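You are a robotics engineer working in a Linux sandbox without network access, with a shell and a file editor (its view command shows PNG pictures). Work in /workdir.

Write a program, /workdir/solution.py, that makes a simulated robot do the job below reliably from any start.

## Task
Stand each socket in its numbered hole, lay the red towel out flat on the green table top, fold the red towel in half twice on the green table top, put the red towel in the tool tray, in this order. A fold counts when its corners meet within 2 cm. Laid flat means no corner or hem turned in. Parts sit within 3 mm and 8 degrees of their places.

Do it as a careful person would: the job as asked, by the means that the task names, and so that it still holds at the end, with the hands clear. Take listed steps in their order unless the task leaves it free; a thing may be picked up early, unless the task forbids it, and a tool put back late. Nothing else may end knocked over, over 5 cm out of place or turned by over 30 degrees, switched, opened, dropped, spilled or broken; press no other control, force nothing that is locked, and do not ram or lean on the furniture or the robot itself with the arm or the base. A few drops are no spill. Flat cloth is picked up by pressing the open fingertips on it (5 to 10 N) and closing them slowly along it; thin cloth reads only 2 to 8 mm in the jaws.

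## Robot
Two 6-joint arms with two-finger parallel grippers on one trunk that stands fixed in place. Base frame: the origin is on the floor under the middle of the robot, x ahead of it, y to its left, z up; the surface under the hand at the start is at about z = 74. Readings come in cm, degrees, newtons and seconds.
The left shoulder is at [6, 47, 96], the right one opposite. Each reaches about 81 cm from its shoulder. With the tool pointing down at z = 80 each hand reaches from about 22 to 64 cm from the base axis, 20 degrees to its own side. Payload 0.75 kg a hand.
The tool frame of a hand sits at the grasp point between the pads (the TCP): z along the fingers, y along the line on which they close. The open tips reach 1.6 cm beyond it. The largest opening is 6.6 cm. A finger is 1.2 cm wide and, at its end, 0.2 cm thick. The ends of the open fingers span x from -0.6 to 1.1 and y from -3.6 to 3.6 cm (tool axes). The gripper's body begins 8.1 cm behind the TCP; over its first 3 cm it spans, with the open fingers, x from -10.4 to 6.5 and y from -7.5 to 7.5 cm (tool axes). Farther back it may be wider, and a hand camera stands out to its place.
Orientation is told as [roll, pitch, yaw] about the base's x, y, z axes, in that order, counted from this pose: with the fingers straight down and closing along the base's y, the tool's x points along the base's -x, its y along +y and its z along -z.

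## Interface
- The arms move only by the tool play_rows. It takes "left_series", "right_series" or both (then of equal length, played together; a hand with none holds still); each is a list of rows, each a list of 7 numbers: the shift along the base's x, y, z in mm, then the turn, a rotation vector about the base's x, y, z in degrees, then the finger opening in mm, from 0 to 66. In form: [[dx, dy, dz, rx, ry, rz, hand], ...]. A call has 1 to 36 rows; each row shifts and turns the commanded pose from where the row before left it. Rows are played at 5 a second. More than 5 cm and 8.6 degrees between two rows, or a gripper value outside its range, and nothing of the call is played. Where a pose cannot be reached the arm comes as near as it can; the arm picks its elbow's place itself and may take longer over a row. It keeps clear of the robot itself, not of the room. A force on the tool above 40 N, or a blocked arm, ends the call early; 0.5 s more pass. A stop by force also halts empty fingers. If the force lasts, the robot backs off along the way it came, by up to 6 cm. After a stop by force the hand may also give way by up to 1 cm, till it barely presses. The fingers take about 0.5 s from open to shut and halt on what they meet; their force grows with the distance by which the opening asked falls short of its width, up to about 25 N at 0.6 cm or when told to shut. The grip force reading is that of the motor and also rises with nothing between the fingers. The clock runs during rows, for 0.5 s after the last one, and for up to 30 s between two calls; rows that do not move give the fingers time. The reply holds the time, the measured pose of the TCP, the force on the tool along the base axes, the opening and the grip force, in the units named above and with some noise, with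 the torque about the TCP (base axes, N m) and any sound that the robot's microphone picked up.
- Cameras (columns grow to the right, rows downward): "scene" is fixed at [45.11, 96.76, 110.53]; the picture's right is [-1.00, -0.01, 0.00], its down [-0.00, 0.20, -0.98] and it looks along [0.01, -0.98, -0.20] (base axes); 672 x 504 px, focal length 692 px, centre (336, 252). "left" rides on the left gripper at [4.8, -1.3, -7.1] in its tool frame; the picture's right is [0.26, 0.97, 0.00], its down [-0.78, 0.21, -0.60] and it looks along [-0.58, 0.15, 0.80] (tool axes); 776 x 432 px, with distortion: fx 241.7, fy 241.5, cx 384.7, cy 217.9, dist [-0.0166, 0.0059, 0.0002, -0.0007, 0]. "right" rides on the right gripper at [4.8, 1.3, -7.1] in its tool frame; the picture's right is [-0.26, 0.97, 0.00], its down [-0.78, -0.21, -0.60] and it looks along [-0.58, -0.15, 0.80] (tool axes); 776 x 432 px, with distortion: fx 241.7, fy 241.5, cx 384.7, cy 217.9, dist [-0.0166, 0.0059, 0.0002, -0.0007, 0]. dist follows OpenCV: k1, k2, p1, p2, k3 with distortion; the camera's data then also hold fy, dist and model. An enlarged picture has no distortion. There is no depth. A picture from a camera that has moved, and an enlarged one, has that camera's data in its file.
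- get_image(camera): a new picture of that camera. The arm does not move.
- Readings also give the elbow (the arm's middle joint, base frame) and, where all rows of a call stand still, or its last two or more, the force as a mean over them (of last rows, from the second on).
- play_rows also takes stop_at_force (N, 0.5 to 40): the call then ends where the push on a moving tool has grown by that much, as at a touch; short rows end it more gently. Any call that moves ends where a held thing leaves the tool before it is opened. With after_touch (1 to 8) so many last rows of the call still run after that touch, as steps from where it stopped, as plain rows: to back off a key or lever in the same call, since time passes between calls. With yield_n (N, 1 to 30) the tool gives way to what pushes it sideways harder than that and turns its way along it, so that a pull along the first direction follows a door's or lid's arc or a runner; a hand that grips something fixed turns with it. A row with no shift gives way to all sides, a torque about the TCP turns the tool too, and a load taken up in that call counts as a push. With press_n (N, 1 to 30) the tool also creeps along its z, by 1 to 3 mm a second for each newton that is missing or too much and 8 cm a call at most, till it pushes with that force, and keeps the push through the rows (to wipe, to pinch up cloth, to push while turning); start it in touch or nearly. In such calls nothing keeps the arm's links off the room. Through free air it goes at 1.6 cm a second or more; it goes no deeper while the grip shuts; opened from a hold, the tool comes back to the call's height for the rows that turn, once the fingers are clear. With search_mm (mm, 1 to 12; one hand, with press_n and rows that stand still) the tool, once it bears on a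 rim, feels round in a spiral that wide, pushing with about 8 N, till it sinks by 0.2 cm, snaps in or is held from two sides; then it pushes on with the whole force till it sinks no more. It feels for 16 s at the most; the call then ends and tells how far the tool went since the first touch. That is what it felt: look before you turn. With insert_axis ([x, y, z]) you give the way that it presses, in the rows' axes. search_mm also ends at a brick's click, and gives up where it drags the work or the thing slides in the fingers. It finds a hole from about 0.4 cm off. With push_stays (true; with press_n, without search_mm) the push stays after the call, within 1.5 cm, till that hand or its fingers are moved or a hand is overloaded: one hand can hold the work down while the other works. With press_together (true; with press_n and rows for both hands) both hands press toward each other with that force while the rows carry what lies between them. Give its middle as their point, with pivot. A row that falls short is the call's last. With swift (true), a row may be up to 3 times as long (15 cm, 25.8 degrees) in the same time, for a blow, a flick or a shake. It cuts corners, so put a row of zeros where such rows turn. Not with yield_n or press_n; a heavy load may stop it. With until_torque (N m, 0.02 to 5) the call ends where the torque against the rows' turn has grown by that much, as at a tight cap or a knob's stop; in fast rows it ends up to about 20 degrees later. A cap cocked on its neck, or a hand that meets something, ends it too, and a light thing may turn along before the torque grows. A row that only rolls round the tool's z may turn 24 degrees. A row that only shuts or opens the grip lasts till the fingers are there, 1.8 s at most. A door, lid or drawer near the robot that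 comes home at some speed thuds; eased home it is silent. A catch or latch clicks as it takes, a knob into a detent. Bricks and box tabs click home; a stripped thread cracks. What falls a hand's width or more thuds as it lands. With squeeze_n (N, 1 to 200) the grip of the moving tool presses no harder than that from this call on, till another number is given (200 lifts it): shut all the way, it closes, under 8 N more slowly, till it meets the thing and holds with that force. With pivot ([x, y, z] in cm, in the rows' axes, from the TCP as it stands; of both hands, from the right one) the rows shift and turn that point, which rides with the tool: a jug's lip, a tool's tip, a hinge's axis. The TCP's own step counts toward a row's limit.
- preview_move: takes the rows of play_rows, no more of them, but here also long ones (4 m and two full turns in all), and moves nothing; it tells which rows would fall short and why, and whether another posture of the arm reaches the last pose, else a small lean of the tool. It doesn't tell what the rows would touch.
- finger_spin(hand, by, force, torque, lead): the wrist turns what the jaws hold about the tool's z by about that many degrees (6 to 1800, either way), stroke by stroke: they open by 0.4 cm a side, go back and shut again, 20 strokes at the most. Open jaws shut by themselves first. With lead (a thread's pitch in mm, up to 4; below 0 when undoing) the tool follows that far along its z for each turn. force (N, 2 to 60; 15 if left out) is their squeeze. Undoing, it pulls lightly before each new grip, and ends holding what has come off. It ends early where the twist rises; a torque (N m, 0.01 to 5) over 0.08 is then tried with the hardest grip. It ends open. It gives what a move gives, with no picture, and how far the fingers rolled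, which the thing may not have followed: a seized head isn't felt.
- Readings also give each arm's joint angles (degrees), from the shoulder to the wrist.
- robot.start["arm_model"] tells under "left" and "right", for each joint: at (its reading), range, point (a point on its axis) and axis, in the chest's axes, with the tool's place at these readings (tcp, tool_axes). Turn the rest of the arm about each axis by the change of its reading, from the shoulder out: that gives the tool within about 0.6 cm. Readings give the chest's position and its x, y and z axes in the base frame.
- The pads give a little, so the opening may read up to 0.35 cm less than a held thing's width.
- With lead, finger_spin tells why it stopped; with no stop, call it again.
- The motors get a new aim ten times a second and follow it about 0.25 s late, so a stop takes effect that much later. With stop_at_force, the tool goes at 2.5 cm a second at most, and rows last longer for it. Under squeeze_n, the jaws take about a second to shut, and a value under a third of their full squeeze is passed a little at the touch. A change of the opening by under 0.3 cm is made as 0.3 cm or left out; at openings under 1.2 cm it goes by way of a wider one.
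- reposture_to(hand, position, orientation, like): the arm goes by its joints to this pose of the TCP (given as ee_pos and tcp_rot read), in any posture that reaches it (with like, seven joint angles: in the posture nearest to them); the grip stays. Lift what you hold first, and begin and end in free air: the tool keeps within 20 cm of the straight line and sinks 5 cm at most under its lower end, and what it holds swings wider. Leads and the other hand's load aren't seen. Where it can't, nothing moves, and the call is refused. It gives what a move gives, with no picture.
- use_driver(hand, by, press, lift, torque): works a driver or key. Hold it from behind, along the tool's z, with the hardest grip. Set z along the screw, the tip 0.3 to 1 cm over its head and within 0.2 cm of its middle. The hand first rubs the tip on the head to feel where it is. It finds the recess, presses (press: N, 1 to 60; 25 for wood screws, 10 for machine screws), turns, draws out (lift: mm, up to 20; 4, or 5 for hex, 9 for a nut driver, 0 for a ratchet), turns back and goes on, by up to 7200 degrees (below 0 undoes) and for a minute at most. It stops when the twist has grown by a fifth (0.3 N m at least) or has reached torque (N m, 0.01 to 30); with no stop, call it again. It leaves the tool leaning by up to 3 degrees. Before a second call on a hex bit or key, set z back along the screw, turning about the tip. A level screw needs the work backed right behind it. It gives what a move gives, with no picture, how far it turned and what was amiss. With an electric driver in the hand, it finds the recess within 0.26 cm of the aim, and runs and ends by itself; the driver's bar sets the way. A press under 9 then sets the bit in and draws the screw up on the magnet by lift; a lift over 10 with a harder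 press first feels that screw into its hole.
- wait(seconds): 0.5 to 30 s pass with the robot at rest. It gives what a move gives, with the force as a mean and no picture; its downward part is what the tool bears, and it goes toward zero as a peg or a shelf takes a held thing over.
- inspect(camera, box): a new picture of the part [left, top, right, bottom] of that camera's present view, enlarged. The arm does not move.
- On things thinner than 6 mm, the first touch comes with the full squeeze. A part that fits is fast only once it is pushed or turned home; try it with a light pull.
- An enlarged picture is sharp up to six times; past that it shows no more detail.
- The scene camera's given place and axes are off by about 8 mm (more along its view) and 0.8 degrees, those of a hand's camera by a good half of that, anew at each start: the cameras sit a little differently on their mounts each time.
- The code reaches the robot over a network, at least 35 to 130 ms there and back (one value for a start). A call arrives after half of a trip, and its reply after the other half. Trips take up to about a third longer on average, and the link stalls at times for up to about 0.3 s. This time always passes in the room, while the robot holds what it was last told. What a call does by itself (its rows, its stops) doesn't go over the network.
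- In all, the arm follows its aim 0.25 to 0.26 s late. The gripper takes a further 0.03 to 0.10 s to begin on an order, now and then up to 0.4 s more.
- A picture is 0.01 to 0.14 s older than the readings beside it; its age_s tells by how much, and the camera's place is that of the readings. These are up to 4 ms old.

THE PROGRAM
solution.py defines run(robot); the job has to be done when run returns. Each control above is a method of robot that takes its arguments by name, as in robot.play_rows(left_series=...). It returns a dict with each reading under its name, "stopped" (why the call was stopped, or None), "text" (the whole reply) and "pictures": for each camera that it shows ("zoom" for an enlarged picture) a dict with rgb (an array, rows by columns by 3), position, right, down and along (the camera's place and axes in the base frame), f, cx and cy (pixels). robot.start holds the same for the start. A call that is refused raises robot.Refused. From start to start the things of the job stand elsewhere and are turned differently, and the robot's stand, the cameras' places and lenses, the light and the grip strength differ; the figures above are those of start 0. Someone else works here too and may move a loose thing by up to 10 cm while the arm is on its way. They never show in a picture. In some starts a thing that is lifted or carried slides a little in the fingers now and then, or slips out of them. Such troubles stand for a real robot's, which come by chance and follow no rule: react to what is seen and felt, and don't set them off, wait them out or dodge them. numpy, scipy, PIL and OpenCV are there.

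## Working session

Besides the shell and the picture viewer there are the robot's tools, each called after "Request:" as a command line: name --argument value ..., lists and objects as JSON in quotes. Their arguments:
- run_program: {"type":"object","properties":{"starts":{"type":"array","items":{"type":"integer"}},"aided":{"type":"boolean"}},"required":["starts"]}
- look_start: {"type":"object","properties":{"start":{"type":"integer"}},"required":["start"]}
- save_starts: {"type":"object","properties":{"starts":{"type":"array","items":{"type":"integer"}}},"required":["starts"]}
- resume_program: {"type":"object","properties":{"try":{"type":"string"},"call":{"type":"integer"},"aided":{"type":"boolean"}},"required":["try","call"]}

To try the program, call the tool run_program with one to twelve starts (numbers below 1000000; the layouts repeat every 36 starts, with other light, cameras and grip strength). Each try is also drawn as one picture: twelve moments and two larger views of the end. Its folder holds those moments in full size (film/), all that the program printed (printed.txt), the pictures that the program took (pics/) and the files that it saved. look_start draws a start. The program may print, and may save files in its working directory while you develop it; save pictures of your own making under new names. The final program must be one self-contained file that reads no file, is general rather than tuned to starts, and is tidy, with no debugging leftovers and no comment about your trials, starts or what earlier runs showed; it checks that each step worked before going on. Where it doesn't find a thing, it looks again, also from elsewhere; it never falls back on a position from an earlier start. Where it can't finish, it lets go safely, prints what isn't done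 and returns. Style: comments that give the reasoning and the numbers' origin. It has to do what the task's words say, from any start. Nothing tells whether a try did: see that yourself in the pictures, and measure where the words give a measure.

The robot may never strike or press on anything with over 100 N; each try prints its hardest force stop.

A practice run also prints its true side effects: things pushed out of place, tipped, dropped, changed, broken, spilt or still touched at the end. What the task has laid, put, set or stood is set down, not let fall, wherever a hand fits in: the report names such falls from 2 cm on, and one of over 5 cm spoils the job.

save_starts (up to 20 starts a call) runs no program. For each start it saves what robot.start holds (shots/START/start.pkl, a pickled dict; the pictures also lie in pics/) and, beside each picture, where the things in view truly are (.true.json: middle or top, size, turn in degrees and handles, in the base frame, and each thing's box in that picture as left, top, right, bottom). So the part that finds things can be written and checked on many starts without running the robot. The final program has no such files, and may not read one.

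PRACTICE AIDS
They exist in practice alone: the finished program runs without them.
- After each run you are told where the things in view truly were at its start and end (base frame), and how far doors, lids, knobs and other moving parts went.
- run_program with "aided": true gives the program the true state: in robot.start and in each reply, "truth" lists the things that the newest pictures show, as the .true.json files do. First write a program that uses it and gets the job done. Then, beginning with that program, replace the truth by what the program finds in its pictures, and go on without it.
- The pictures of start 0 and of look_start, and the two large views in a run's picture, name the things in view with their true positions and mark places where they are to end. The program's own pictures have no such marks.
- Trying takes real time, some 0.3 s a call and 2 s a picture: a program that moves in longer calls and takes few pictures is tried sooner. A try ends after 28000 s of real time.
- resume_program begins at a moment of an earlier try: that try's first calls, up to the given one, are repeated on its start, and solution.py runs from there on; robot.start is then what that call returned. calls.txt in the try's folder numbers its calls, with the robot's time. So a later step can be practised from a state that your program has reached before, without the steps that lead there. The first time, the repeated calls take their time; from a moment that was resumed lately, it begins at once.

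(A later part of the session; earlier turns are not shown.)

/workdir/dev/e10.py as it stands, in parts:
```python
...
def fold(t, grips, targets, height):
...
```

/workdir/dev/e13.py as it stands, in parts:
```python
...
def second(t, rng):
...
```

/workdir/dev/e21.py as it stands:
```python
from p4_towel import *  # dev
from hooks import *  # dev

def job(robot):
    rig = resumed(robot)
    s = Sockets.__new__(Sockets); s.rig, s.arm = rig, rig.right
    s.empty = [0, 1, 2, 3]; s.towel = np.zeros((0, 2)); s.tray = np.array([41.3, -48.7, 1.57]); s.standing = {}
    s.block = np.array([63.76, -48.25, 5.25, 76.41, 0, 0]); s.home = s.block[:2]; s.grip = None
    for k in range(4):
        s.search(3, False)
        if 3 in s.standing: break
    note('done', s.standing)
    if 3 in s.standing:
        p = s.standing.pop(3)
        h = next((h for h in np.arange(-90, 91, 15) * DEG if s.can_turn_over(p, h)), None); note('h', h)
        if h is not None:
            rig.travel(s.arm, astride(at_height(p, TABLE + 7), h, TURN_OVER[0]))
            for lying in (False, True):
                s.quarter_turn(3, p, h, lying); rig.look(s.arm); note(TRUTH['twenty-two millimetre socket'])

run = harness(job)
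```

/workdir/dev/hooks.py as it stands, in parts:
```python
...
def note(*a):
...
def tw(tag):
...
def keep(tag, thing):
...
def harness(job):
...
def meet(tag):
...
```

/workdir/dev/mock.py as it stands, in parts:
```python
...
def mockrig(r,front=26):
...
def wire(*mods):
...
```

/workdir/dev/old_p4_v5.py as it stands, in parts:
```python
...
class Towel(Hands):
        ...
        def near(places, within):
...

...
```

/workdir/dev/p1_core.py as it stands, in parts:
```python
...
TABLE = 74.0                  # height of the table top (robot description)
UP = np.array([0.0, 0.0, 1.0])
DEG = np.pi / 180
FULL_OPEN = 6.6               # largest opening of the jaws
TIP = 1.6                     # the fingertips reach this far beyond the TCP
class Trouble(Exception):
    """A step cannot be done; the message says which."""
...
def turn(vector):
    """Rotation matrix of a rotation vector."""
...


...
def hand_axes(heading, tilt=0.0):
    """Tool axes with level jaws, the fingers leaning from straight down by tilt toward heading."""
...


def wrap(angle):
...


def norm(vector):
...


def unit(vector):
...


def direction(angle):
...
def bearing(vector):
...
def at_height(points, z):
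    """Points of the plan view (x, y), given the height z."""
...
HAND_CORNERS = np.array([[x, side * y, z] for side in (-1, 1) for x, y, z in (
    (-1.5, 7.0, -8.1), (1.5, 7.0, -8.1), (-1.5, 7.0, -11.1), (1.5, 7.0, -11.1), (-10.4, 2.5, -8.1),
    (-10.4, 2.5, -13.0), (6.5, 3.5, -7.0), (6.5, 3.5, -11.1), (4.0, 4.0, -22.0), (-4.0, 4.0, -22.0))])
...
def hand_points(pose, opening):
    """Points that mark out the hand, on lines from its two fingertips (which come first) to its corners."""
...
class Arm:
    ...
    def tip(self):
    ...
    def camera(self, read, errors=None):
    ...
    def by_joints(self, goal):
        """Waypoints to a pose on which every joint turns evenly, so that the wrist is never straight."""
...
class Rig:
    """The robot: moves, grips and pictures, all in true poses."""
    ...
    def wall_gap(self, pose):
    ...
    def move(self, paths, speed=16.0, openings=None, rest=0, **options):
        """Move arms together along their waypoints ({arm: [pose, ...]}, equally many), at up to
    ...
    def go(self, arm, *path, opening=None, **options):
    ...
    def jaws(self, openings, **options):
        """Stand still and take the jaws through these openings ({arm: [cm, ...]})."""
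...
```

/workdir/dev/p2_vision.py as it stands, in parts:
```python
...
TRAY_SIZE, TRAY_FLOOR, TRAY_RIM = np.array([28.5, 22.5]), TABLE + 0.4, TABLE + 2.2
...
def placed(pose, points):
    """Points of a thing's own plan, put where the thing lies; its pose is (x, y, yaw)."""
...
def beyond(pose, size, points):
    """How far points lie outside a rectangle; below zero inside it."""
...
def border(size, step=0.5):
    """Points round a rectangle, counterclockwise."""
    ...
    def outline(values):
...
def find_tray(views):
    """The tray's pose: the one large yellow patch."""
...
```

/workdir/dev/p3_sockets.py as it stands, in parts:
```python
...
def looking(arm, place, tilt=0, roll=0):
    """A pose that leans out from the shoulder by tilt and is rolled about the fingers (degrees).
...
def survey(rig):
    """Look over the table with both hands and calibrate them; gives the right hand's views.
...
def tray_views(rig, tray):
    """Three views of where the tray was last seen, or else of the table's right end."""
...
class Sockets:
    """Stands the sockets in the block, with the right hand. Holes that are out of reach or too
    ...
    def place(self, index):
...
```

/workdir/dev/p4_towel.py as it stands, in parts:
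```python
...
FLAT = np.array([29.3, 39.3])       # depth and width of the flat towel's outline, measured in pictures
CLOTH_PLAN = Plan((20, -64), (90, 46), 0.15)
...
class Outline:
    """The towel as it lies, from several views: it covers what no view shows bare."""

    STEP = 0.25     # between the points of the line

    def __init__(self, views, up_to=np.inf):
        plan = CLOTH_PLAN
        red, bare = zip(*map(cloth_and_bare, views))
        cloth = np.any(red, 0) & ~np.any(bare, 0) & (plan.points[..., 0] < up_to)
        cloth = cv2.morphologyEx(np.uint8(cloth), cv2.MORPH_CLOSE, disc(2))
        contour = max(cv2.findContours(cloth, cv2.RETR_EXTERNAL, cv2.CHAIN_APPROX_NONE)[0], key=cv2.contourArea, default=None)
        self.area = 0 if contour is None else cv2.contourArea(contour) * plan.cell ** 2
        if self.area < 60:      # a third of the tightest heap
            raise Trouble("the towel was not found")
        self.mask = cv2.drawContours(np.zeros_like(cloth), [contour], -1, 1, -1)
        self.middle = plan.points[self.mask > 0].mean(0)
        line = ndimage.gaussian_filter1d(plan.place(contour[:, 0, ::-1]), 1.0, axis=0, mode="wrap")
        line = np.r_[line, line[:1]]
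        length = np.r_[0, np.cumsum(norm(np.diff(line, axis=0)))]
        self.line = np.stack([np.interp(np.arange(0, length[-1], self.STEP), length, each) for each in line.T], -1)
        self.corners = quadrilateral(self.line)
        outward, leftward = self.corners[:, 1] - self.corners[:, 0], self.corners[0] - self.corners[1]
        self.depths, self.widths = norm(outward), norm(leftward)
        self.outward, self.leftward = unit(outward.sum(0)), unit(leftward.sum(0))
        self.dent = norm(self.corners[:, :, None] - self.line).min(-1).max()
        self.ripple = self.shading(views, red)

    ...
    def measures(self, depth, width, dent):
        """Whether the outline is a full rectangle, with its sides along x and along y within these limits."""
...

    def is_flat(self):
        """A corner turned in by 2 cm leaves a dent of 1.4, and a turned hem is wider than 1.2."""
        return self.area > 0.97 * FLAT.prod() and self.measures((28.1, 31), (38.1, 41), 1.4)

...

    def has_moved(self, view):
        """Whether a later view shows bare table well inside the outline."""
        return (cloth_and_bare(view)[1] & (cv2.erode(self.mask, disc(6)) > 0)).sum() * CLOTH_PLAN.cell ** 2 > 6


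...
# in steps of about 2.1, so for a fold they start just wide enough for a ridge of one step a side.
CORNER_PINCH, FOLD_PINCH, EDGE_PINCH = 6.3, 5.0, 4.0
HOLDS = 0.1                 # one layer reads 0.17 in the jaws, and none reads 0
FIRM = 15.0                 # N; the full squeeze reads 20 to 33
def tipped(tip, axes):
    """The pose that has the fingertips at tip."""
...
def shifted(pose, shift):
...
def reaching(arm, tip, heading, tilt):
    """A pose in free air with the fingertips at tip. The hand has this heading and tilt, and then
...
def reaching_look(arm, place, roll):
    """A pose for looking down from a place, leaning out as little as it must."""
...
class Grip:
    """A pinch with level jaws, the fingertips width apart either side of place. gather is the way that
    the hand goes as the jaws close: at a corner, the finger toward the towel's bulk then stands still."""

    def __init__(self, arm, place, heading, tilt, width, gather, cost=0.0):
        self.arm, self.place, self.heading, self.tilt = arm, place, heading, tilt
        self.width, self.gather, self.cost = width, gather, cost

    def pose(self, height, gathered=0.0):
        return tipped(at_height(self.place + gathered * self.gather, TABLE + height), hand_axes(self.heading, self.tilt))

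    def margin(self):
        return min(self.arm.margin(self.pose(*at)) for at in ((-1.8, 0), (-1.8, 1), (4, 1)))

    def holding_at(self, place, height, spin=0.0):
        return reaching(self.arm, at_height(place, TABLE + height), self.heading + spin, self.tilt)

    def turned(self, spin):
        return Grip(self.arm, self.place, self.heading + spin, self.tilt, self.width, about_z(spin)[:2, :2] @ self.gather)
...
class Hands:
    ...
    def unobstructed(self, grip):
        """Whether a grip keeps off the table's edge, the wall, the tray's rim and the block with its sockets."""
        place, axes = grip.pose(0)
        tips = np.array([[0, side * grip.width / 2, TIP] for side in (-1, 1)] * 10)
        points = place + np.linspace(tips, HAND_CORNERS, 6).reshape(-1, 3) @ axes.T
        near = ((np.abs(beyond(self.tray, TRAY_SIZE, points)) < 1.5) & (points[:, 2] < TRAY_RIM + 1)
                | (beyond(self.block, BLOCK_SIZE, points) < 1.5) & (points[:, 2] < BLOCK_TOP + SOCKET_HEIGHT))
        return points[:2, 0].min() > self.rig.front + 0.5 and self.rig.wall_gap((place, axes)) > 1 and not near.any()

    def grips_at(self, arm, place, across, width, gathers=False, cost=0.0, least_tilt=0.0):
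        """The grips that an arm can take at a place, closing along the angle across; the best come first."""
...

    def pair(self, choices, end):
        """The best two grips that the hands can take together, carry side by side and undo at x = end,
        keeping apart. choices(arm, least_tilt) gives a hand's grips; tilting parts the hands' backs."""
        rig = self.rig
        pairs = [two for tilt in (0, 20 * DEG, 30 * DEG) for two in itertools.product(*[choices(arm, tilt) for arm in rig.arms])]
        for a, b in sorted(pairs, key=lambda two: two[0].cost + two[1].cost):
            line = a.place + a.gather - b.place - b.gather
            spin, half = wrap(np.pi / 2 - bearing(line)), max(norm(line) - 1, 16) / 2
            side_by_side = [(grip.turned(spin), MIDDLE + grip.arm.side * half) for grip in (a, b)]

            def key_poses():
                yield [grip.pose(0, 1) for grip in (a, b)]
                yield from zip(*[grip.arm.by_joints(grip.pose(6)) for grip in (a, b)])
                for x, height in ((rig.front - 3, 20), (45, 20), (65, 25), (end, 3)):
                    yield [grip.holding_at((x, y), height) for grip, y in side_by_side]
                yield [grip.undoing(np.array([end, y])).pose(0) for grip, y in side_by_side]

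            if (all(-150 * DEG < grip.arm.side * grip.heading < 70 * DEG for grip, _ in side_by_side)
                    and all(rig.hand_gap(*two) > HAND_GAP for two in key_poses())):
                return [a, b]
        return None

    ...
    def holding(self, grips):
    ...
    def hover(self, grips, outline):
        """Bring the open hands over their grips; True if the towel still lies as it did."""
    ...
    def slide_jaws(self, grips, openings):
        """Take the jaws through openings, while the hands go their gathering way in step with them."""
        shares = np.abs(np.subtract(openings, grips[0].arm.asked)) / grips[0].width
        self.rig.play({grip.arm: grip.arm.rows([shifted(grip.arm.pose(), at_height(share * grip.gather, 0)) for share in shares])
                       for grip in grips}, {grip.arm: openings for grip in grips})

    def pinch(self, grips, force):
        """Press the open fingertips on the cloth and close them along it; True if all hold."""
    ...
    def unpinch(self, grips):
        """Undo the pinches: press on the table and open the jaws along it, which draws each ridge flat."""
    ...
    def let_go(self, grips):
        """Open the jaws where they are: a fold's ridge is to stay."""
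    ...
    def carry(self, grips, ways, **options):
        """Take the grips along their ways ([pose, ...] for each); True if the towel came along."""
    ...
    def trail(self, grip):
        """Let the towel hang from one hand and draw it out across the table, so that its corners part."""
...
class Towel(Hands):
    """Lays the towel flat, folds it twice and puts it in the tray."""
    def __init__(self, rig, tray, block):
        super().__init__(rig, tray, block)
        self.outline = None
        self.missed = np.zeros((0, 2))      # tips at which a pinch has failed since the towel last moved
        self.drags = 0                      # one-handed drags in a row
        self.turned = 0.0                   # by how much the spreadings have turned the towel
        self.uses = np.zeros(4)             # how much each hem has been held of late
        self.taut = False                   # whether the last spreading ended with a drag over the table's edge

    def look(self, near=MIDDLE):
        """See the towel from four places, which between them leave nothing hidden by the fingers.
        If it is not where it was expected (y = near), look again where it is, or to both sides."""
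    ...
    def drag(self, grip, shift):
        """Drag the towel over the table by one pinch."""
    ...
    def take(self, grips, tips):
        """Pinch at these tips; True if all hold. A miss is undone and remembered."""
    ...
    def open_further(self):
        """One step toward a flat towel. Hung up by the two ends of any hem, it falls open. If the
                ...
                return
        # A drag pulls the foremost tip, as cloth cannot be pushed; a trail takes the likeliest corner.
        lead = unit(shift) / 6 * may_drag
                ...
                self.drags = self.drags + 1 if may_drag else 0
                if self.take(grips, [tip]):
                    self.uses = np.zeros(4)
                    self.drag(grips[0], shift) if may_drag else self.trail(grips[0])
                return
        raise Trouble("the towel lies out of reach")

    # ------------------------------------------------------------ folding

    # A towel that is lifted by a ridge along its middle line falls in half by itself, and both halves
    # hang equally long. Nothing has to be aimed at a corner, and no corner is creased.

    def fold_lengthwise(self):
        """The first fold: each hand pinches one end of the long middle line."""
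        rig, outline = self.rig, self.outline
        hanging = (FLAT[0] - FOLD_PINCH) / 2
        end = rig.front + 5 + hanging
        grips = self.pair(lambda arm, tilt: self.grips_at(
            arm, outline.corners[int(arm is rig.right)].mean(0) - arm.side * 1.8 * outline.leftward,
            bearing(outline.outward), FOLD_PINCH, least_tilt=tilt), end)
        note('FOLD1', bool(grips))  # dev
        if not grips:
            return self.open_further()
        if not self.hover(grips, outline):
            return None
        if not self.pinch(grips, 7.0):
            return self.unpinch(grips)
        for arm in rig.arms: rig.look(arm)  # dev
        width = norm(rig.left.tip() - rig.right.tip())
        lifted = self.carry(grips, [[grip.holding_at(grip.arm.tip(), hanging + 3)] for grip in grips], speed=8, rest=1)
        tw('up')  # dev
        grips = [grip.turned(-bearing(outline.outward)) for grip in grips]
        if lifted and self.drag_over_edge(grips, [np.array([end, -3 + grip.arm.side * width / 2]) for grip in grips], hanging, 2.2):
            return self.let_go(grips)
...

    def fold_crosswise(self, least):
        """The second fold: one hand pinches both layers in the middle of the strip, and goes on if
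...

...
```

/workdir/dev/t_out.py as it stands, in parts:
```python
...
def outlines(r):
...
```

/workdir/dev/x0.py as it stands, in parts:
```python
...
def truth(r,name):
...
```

```bash
cd /workdir/dev; python3 - <<'E'
def rep(a,b):
    global s
    assert s.count(a)==1,(s.count(a),a)
    s=s.replace(a,b)
s=open('p4_towel.py').read()
rep('''    """The towel as it lies, from several views: it covers what no view shows bare."""''','''    """The towel as it lies, or the part of it in a region of the plan. It covers what no view shows bare."""''')
rep('def __init__(self, views, up_to=np.inf):','def __init__(self, views, region=True):')
rep('& (plan.points[..., 0] < up_to)','& region')
a=s.index('    def is_flat(self):'); b=s.index('    def has_moved')
s=s[:a]+'''    def is_flat(self, slack=0.4):
        """Square corners show a dent of 0.6 to 0.9, as the picture rounds them. One that is turned in
        by a step of the weave shows 1.3, and a turned hem takes more than 1 off a side."""
        return (self.area > (0.986 - 0.04 * slack) * FLAT.prod()
                and self.measures((28.55 - slack, 31), (38.55 - slack, 41), 1.0 + slack))

    def is_strip(self, slack=0.0):
        """Layers that miss each other by 2 cm make the outline 1 cm deeper across the fold; along
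        it, they make it 1 to 2 cm wider and notch its corners."""
        return self.measures((13.8 - slack, 15.45 + slack), (38.2 - 2 * slack, 40.15 + slack), 1.3 + slack)

    def is_quarter(self, slack=0.0):
        """Likewise for the second fold, whose bend takes up 0.2 of the width."""
        return self.measures((13.3 - slack, 16.2 + slack), (18.2 - slack, 20.3 + slack), 1.5 + slack)

    def is_doubled(self):
        """A neat rectangle of little more than half the towel's area has two layers or more."""
        return self.area < 0.58 * FLAT.prod() and self.dent < 2.5 and self.area > 0.92 * self.depths.mean() * self.widths.mean()

    def side(self, facing):
        """The two ends and the outward normal of the side that faces most nearly this way."""
        sides = [(self.corners[:, 1], self.outward), (self.corners[:, 0], -self.outward),
                 (self.corners[0], self.leftward), (self.corners[1], -self.leftward)]
        return max(sides, key=lambda side: side[1] @ facing)

'''+s[b:]
rep('''CORNER_PINCH, FOLD_PINCH, EDGE_PINCH = 6.3, 5.0, 4.0
''','''CORNER_PINCH, FOLD_PINCH, EDGE_PINCH = 6.3, 5.0, 4.8
# At an edge of two layers, the inner finger stands 0.4 higher than the table. Level jaws catch only
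# the upper layer, then; rolled by this much, the outer finger reaches the table and catches both.
BOTH_LAYERS = 7 * DEG
''')
rep('''    """A pinch with level jaws, the fingertips width apart either side of place. gather is the way that
    the hand goes as the jaws close: at a corner, the finger toward the towel's bulk then stands still."""

    def __init__(self, arm, place, heading, tilt, width, gather, cost=0.0):
        self.arm, self.place, self.heading, self.tilt = arm, place, heading, tilt
        self.width, self.gather, self.cost = width, gather, cost

    def pose(self, height, gathered=0.0):
        return tipped(at_height(self.place + gathered * self.gather, TABLE + height), hand_axes(self.heading, self.tilt))
''','''    """A pinch, the fingertips width apart either side of place. gather is the way that the hand goes
    as the jaws close: the finger toward the towel's bulk then stands still. roll lowers the other one."""

    def __init__(self, arm, place, heading, tilt, width, gather, cost=0.0):
        self.arm, self.place, self.heading, self.tilt = arm, place, heading, tilt
        self.width, self.gather, self.cost, self.roll = width, gather, cost, 0.0

    def way(self):
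        """The way in space that the hand goes as the jaws close, with the lower fingertip on the table."""
        return at_height(self.gather, -np.sin(self.roll) * self.width / 2)

    def pose(self, height, gathered=0.0):
        """The pose with the lower fingertip at this height."""
        axes = turn(self.roll * np.cross(at_height(unit(self.gather), 0), UP)) @ hand_axes(self.heading, self.tilt)
        return tipped(at_height(self.place, TABLE + height - self.way()[2]) + gathered * self.way(), axes)
''')
rep('''        place, axes = grip.pose(0)
        tips = np.array([[0, side * grip.width / 2, TIP] for side in (-1, 1)] * 10)
        points = place + np.linspace(tips, HAND_CORNERS, 6).reshape(-1, 3) @ axes.T
''','''        points = hand_points(grip.pose(0), grip.width)
''')
rep('self.rig.wall_gap((place, axes)) > 1 and not near.any()','self.rig.wall_gap(grip.pose(0)) > 1 and not near.any()')
rep('''    def pair(self, choices, end):''','''    def edge_grips(self, arm, edge, normal, width=EDGE_PINCH):
        """The best grip, if any, with the outer finger just off an edge, which it pushes up against the inner one."""
        return self.grips_at(arm, edge - (width / 2 - 0.8) * normal, bearing(-normal), width, True)[:1]

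    def pair(self, choices, end):''')
rep('at_height(share * grip.gather, 0))','share * grip.way())')
rep('''        self.taut = False                   # whether the last spreading ended with a drag over the table's edge
''','''        self.taut = False                   # whether the last spreading ended with a drag over the table's edge
        self.peels = 0                      # tries at opening a folded towel
        self.rounds = 0                     # moves of the towel in all
''')
rep('''                if self.take(grips, [tip]):
                    self.uses = np.zeros(4)
                    self.drag(grips[0], shift) if may_drag else self.trail(grips[0])
                return
        raise Trouble("the towel lies out of reach")
''','''                if self.take(grips, [tip]):
                    self.uses = np.zeros(4)
                    if may_drag:
                        self.drag(grips[0], shift)
                    else:
                        self.trail(grips[0])
                return
        raise Trouble("the towel lies out of reach")

    def peel(self):
        """Open a folded towel. A pinch would take all its layers, so the upper one is caught by its
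        edge, next to a corner. The sides are tried in turn, first those that folding leaves open."""
        for facing in np.roll([(0, 1), (0, -1), (-1, 0), (1, 0)], -self.peels, axis=0):
            self.peels += 1
            ends, normal = self.outline.side(facing)
            edge = ends[0] + 3 * unit(ends[1] - ends[0])
            for arm in sorted(self.rig.arms, key=lambda arm: norm(edge - arm.shoulder[:2])):
                grips = self.edge_grips(arm, edge, normal)
                if grips:
                    note('PEEL', arm.name, facing, edge)  # dev
                    if self.hover(grips, self.outline):
                        self.pinch(grips, 4.0)
                        self.uses = np.zeros(4)
                        return self.trail(grips[0]) if self.holding(grips) else self.unpinch(grips)
                    return None
        return self.open_further()
''')
a=s.index('    # A towel that is lifted by a ridge'); b=s.index('    def fold_lengthwise')
s=s[:a]+s[b:]
rep('''        """The first fold: each hand pinches one end of the long middle line."""''','''        """The first fold: each hand pinches one end of the long middle line. Lifted by that ridge, the
        towel falls in half by itself; nothing has to be aimed at a corner, and no corner is creased.
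        It is laid as far to the right as the tray allows, as the right hand makes the second fold."""''')
rep('''        for arm in rig.arms: rig.look(arm)  # dev
        width = norm(rig.left.tip() - rig.right.tip())
''','''        width = norm(rig.left.tip() - rig.right.tip())
        middle = max(placed(self.tray, border(TRAY_SIZE))[:, 1].max() + 5.5 + FLAT[1] / 2, -7)
''')
rep('np.array([end, -3 + grip.arm.side * width / 2])','np.array([end, middle + grip.arm.side * width / 2])')
a=s.index('    def fold_crosswise')
s=s[:a]+'''    def left_end(self, before, forward):
        """The middle of the strip's left end, seen by the left hand while the right one holds the other."""
        rig, arm = self.rig, self.rig.left
        # The fingers leave the picture free from 3 cm behind the camera to 17 cm ahead of it.
        rig.go(arm, *arm.by_joints(reaching(arm, at_height(before - 4.5 * forward, 100), bearing(-forward), 0)), speed=20, rest=2)
        view = rig.look(arm)
        rig.go(arm, *arm.by_joints(looking(arm, (36, 40, 104))), speed=20)
        try:
            return Outline([view], (CLOTH_PLAN.points - before) @ forward > -13).side(forward)[0].mean(0)
        except Trouble:
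            return None

    def fold_crosswise(self):
        """The second fold: the right hand takes both layers by the middle of the strip's right end
        and leads them over to the left end, on an arc flat enough to leave the lower half at rest."""
        arm = self.rig.right
        (near, normal), (far, forward) = [(ends.mean(0), normal) for ends, normal in map(self.outline.side, ((0, -1), (0, 1)))]
        grips = self.edge_grips(arm, near, normal)
        note('FOLD2', bool(grips), near, far)  # dev
        if not grips:
            return self.peel()
        grip, = grips
        grip.roll = BOTH_LAYERS
        if not self.hover(grips, self.outline):
            return None
        if not self.pinch(grips, 4.0):
            return self.let_go(grips)
        self.rig.look(arm)  # dev
        # The cloth slides under the inner finger by chance amounts. Drawn taut, the strip tells by
        # its other end how much of its length is in the jaws.
        drawn = self.carry(grips, [[grip.holding_at(arm.tip(), 2.0), grip.holding_at(near + 1.5 * normal, 2.0)]], speed=6)
        start, seen = arm.tip()[:2], self.left_end(far, forward)
        bite = np.inf if seen is None else norm(far - near) - norm(seen - start)
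        note('BITE', bite, 'tip', arm.tip(), 'seen', seen, 'was', far); tw('dragged')  # dev
        if not drawn or not -0.5 < bite < 5.5:
            return self.let_go(grips)
        end = seen - bite * unit(seen - start)
        radius = norm(end - start) / 2
        arc = [grip.holding_at(start + share * (end - start), height) for share, height in (
            (0.02, 2.5), (0.25, 0.55 * radius), (0.5, 0.85 * radius), (0.75, 0.55 * radius), (0.97, 3.2))]
        if self.carry(grips, [arc], speed=8):
            self.carry(grips, [[grip.holding_at(end, 1.6)]], speed=4, rest=1)
        note('ARC', arm.tip(), end, np.arccos(-arm.pose()[1][2, 2]) / DEG); tw('down'); self.rig.look(arm)  # dev
        return self.let_go(grips)

    # ------------------------------------------------------------ into the tray

    def stow(self):
        """Take the folded towel by its second fold, which faces the tray, and draw it in over the rim.
        All four layers hang from that fold, so the drag keeps them in line."""
        rig = self.rig
        toward = max(direction(self.tray[2] + np.arange(4) * np.pi / 2).T, key=lambda way: -way[1])
        ends, normal = self.outline.side(toward)
        grips = self.edge_grips(rig.right, ends.mean(0), normal, 4.0)
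        note('STOW', bool(grips), self.tray)  # dev
        if not grips:
            raise Trouble("the folded towel lies out of reach")
        if not self.hover(grips, self.outline):
            return
        if self.pinch(grips, 4.0):
            grip, start = grips[0], rig.right.tip()[:2]
            grip.tilt, spin = 0, wrap(bearing(toward) - bearing(normal))
            # The towel's middle trails 8.3 behind the fingertips, and the hand is 7.5 wide to each side.
            end = np.maximum(self.tray[:2] + 8.3 * toward, [0, rig.wall + 8.5])
            run = (end - start) @ toward
            # It comes in line with the tray in the first half of the way, and trails straight in the second.
            way = [grip.holding_at(start, 3.5)] + [
                grip.holding_at(end - short * run * toward + aside * (start - end + run * toward), height, (1 - aside) * spin)
                for short, aside, height in ((0.9, 0.7, 4.5), (0.62, 0.05, 5.5), (0.4, 0, 5.5), (0.07, 0, 5), (0, 0, 2.2))]
            self.carry(grips, [way], speed=7, rest=1)
            tw('down')  # dev
        self.let_go(grips)

    def look_at_tray(self):
        """Find the tray anew; gives the towel's outline if it is in sight there."""
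        views = tray_views(self.rig, self.tray)
        tray = find_tray(views)
        if tray is None:
            raise Trouble("the tray was not found")
        self.tray = tray
        try:
            return Outline(views)
        except Trouble:
            return None

    # ------------------------------------------------------------ the three steps

    def count_round(self):
        self.rounds += 1
        if CLOCK[0] > self.limit: raise Trouble('time')  # dev
        if self.rounds > 60:
            raise Trouble("the towel does not come to lie as it should")

    def lay_flat(self):
        """Open the towel until it lies flat. A drag over the table's edge leaves it the smoothest, so
        that is to be the last move. The picture's measures are themselves uncertain by some mm, so
        the limits widen a little each time that the towel only just misses them."""
        near_misses, self.peels = 0, 0
        while not (self.outline.is_flat(min(0.1 * max(near_misses - 2, 0), 0.4)) and (self.taut or near_misses > 2)):
            self.count_round()
            near_misses += self.outline.is_flat()
            if self.outline.is_doubled():
                self.peel()
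            else:
                self.open_further()
            self.look()
        note('FLAT')  # dev

    def fold_twice(self, slack):
        """Fold the flat towel twice; True if both folds have come out right."""
        self.look_at_tray()
        while self.outline.is_flat():
            self.count_round()
            self.fold_lengthwise()
            self.look(-5)
            meet('fold1')  # dev
        folded = self.outline.is_strip(slack)
        # A bite that has failed may have left the strip's end a little ruffled.
        while folded and self.outline.is_strip(slack + 0.7):
            self.count_round()
            self.fold_crosswise()
            self.look(-2)
            meet('fold2')  # dev
        return folded and self.outline.is_quarter(slack)

    def put_away(self):
        """Put the folded towel in the tray; True if it lies there, still folded."""
        while self.outline.is_quarter(1.5):
            self.count_round()
            self.stow()
            seen = self.look_at_tray()
            meet('stow')  # dev
            if seen: note('OUTLINE area', int(seen.area), 'middle', seen.middle, seen.depths, seen.widths, seen.dent, 'beyond', beyond(self.tray, TRAY_SIZE, seen.line).max(), 2 if seen.is_quarter() else None)  # dev
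            if seen and beyond(self.tray, TRAY_SIZE, seen.line).max() < 0.5 and seen.is_quarter(1.0):
                return True
            self.look(-22)
        return False
'''
open('p4_towel.py','w').write(s)
open('p5_main.py','w').write('''from p4_towel import *  # dev


# ---------------------------------------------------------------------------- the whole job

STEPS = ("stand the sockets in their holes", "lay the towel out flat", "fold the towel twice", "put the towel in the tray")


def work(rig):
    """Do the job, and yield how many of its steps stand done whenever that changes.
    A fold that has gone wrong is opened again, and the towel is begun anew."""
    sockets = Sockets(rig, survey(rig))
    sockets.run()
    note('SOCKETS DONE astray', sockets.home - sockets.block[:2])  # dev
    towel = Towel(rig, sockets.tray, sockets.block)
    towel.limit = CLOCK[0] + LIMIT  # dev
    yield 1
    towel.look(-14)
    for attempt in itertools.count():
        towel.lay_flat()
        yield 2
        if towel.fold_twice(slack=0.1 * attempt):
            yield 3
            if towel.put_away():
                yield 4
                return
        yield 1


def stand_clear(rig):
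    """Set down whatever a hand still holds, open both hands and lift them away."""
    for arm in rig.arms:
        if arm.asked < HOLDS < arm.opening:
            rig.go(arm, shifted(arm.pose(), (TABLE + 1 - arm.tip()[2]) * UP), speed=2.5, stop_at_force=12)
            rig.jaws({arm: [min(arm.opening + 2, FULL_OPEN)] * 2})
    rig.move({arm: [shifted(arm.pose(), max(TABLE + 12 - arm.tip()[2], 0) * UP)] for arm in rig.arms})
    rig.move({arm: arm.by_joints(looking(arm, (36, 30 * arm.side, 102))) for arm in rig.arms},
             openings=dict.fromkeys(rig.arms, FULL_OPEN))


def run(robot):
    rig, done = Rig(robot), 0
    try:
        for done in work(rig):
            pass
        print("Done: the sockets stand in their holes, and the towel lies folded in the tray.")
    except (Trouble, robot.Refused) as trouble:
        print("Stopped: %s. Not done: %s." % (trouble, "; ".join(STEPS[done:])))
    finally:
        stand_clear(rig)
''')
open('e22.py','w').write('''
LIMIT = 620
whole = run
def job(robot):
    keep('start', robot.start)
    whole(robot)
run = harness(job)
''')
E
cat > x7.py <<'E'
from mock import *
import time, p3_sockets
wire(p4_towel); p4_towel.meet=lambda t:None
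for name in sys.argv[1:]:
    r=Run(name); rig=mockrig(r,31 if name.endswith('start36') else 26)
    for a in rig.arms: a.squeeze=25
    t=Towel(rig,np.array([40,-47,1.57]),np.array([70,-45,1.0,76.6]))
    def home(): rig.move({arm: arm.by_joints(reaching_look(arm, (38, arm.side * 15, 105), arm.side * -30)) for arm in rig.arms})
    home(); t.look=home; t.stretch=lambda g: 21.0
    Outline.has_moved=lambda s,v: False
    def le(before,forward):
        arm=rig.left; p=reaching(arm, at_height(before - 4.5 * forward, 100), bearing(-forward), 0); rig.go(arm,*arm.by_joints(p)); print(p[1][:,2], arm.camera(arm.read)[0], before)
        rig.go(arm, *arm.by_joints(looking(arm, (36, 40, 104)))); return before-3*forward
    t.left_end=le
    for c,v in outlines(r):
        hooks.TRUTH.update(r.truth[c]); t0=time.time(); t.outline=o=Outline(v); print('--',name,c,int(o.area),o.depths,o.widths,'%.1f'%o.dent,o.is_flat(0),o.is_strip(),o.is_quarter(),o.is_doubled()); rig.n=0
        if o.is_flat(): t.fold_lengthwise()
        elif o.is_strip(): t.fold_crosswise(); home(); t.peel()
        elif o.is_quarter(2):
            for t.tray in (np.array([40,-47,1.57]),np.array([43,-46,0.]),np.array([47.4,-46.9,3.1])):
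                print(t.stow(),rig.right.tip()); home()
            t.peel()
            break
        home()
E
python3 x7.py 025_start49 021_start41 2>&1 | grep -v '^pinch' | cut -c1-200
```

```text
-- 025_start49 6 582 [14.7 14.9] [39.9 39.4] 1.1 False True False True
FOLD2 True [ 35.7 -22.9] [35.2 16.8]
[ 0. -0. -1.] [ 34.   17.3 109.1] [35.2 16.8]
BITE 1.50 tip [ 35.7 -24.4  76. ] seen [35.3 13.8] was [35.2 16.8]
ARC [35.3 12.3 75.6] [35.3 12.3] 20.00
PEEL left [0 1] [30.8 16.9]
TRAIL left
-- 025_start49 38 313 [14.6 14.9] [21.5 21. ] 0.6 False False False True
STOW True [ 40.  -47.    1.6]
None [ 40.  -55.1  86. ]
STOW True [ 43. -46.   0.]
None [ 43.  -54.3  86. ]
STOW True [ 47.4 -46.9   3.1]
None [ 47.1 -55.1  86. ]
PEEL right [ 0 -1] [30.5 -9.4]
TRAIL right
-- 021_start41 130 371 [16.6 21.3] [19.4 27. ] 3.4 False False False False
-- 021_start41 151 507 [33.3  8.1] [39.7 27.9] 7.8 False False False False
-- 021_start41 183 1035 [37.2 37.6] [28.8 29.8] 6.7 False False False False
-- 021_start41 204 1088 [29.1 29.2] [39.6 37.6] 5.6 False False False False
-- 021_start41 232 1147 [29.  29.4] [39.5 39.1] 0.6 True False False False
FOLD1 True
-- 021_start41 255 585 [14.9 14.9] [39.6 39.3] 1.0 False True False True
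FOLD2 True [ 37.6 -22.6] [37.7 16.8]
[-0. -0. -1.] [ 37.  17. 109.] [37.7 16.8]
BITE 1.50 tip [ 37.6 -24.1  76. ] seen [37.7 13.8] was [37.7 16.8]
ARC [37.7 12.3 75.6] [37.7 12.3] 25.00
PEEL left [0 1] [33.2 16.9]
TRAIL left
-- 021_start41 277 540 [15.  14.8] [36.5 36.3] 1.1 False False False True
-- 021_start41 299 555 [14.9 14.8] [37.4 37.3] 0.8 False False False True
-- 021_start41 321 543 [15.  14.8] [36.9 36.4] 0.9 False False False True
-- 021_start41 347 299 [20.2 20.3] [15.1 14.7] 0.7 False False False True
```

```bash
cd /workdir/dev && ls && wc -l p*.py hooks.py e22.py && cat e22.py build.sh
```

```text
ba.py
ba2.py
ba_10.pkl
ba_23.pkl
build.sh
devlib.py
ds.pkl
dslib.py
e1.py
e10.py
e11.py
e12.py
e13.py
e14.py
e15.py
e16.py
e17.py
e18.py
e19.py
e2.py
e20.py
e21.py
e22.py
e3.py
e4.py
e5.py
e6.py
e7.py
e8.py
e9.py
err_10.pkl
err_23.pkl
fit.py
hooks.py
kin.py
lag.py
mkres.py
mock.py
mont.py
old_p2_v1.py
old_p3_v1.py
old_p3_v2.py
old_p4_v1.py
old_p4_v2.py
old_p4_v3.py
old_p4_v4.py
old_p4_v5.py
old_p4_v6.py
outl.pkl
p1_core.py
p2_vision.py
p3_sockets.py
p4_towel.py
p5_main.py
res.py
t_blk.py
t_blk2.py
t_cal.py
t_cal2.py
t_cls.py
t_cls2.py
t_cmp.py
t_col.py
t_cov.py
t_creep.py
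t_data.py
t_ds.py
t_ds2.py
t_err.py
t_f1.py
t_f2.py
t_f3.py
t_f4.py
t_fk.py
t_geo.py
t_grip.py
t_grip2.py
t_hang.py
t_ins.py
t_lag.py
t_lag2.py
t_lag3.py
t_lag4.py
t_lay.py
t_lay2.py
t_lev.py
t_mask.py
t_miss.py
t_o2.py
t_out.py
t_pair.py
t_pair2.py
t_pair3.py
t_pic.py
t_pin.py
t_plan.py
t_seq.py
t_show.py
t_sock.py
t_stage.py
t_str.py
t_top.py
t_v1.py
x0.py
x1.py
x2.py
x3.py
x4.py
x5.py
x6.py
x7.py
x8.py
x9.py
   558 p1_core.py
   348 p2_vision.py
   587 p3_sockets.py
   790 p4_towel.py
    50 p5_main.py
    53 hooks.py
     7 e22.py
  2393 total

LIMIT = 620
whole = run
def job(robot):
    keep('start', robot.start)
    whole(robot)
run = harness(job)
#!/bin/bash
# usage: build.sh parts...   (concatenates into ../solution.py, dropping lines marked "# dev")
cd /workdir/dev
keep=0; for f in "$@"; do [ "$f" = hooks.py ] && keep=1; done
python3 - $keep "$@" <<'P'
import sys,re
keep=sys.argv[1]=='1'; out=[]
for f in sys.argv[2:]:
    for l in open(f):
        if re.search(r'# dev\s*$',l) and (not keep or l.startswith('from ')): continue
        out.append(l)
s=''.join(out); s=re.sub(r'\n{4,}','\n\n\n',s)
open('/workdir/solution.py','w').write(s); compile(s,'solution.py','exec'); print(len(s.splitlines()),'lines')
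P
```

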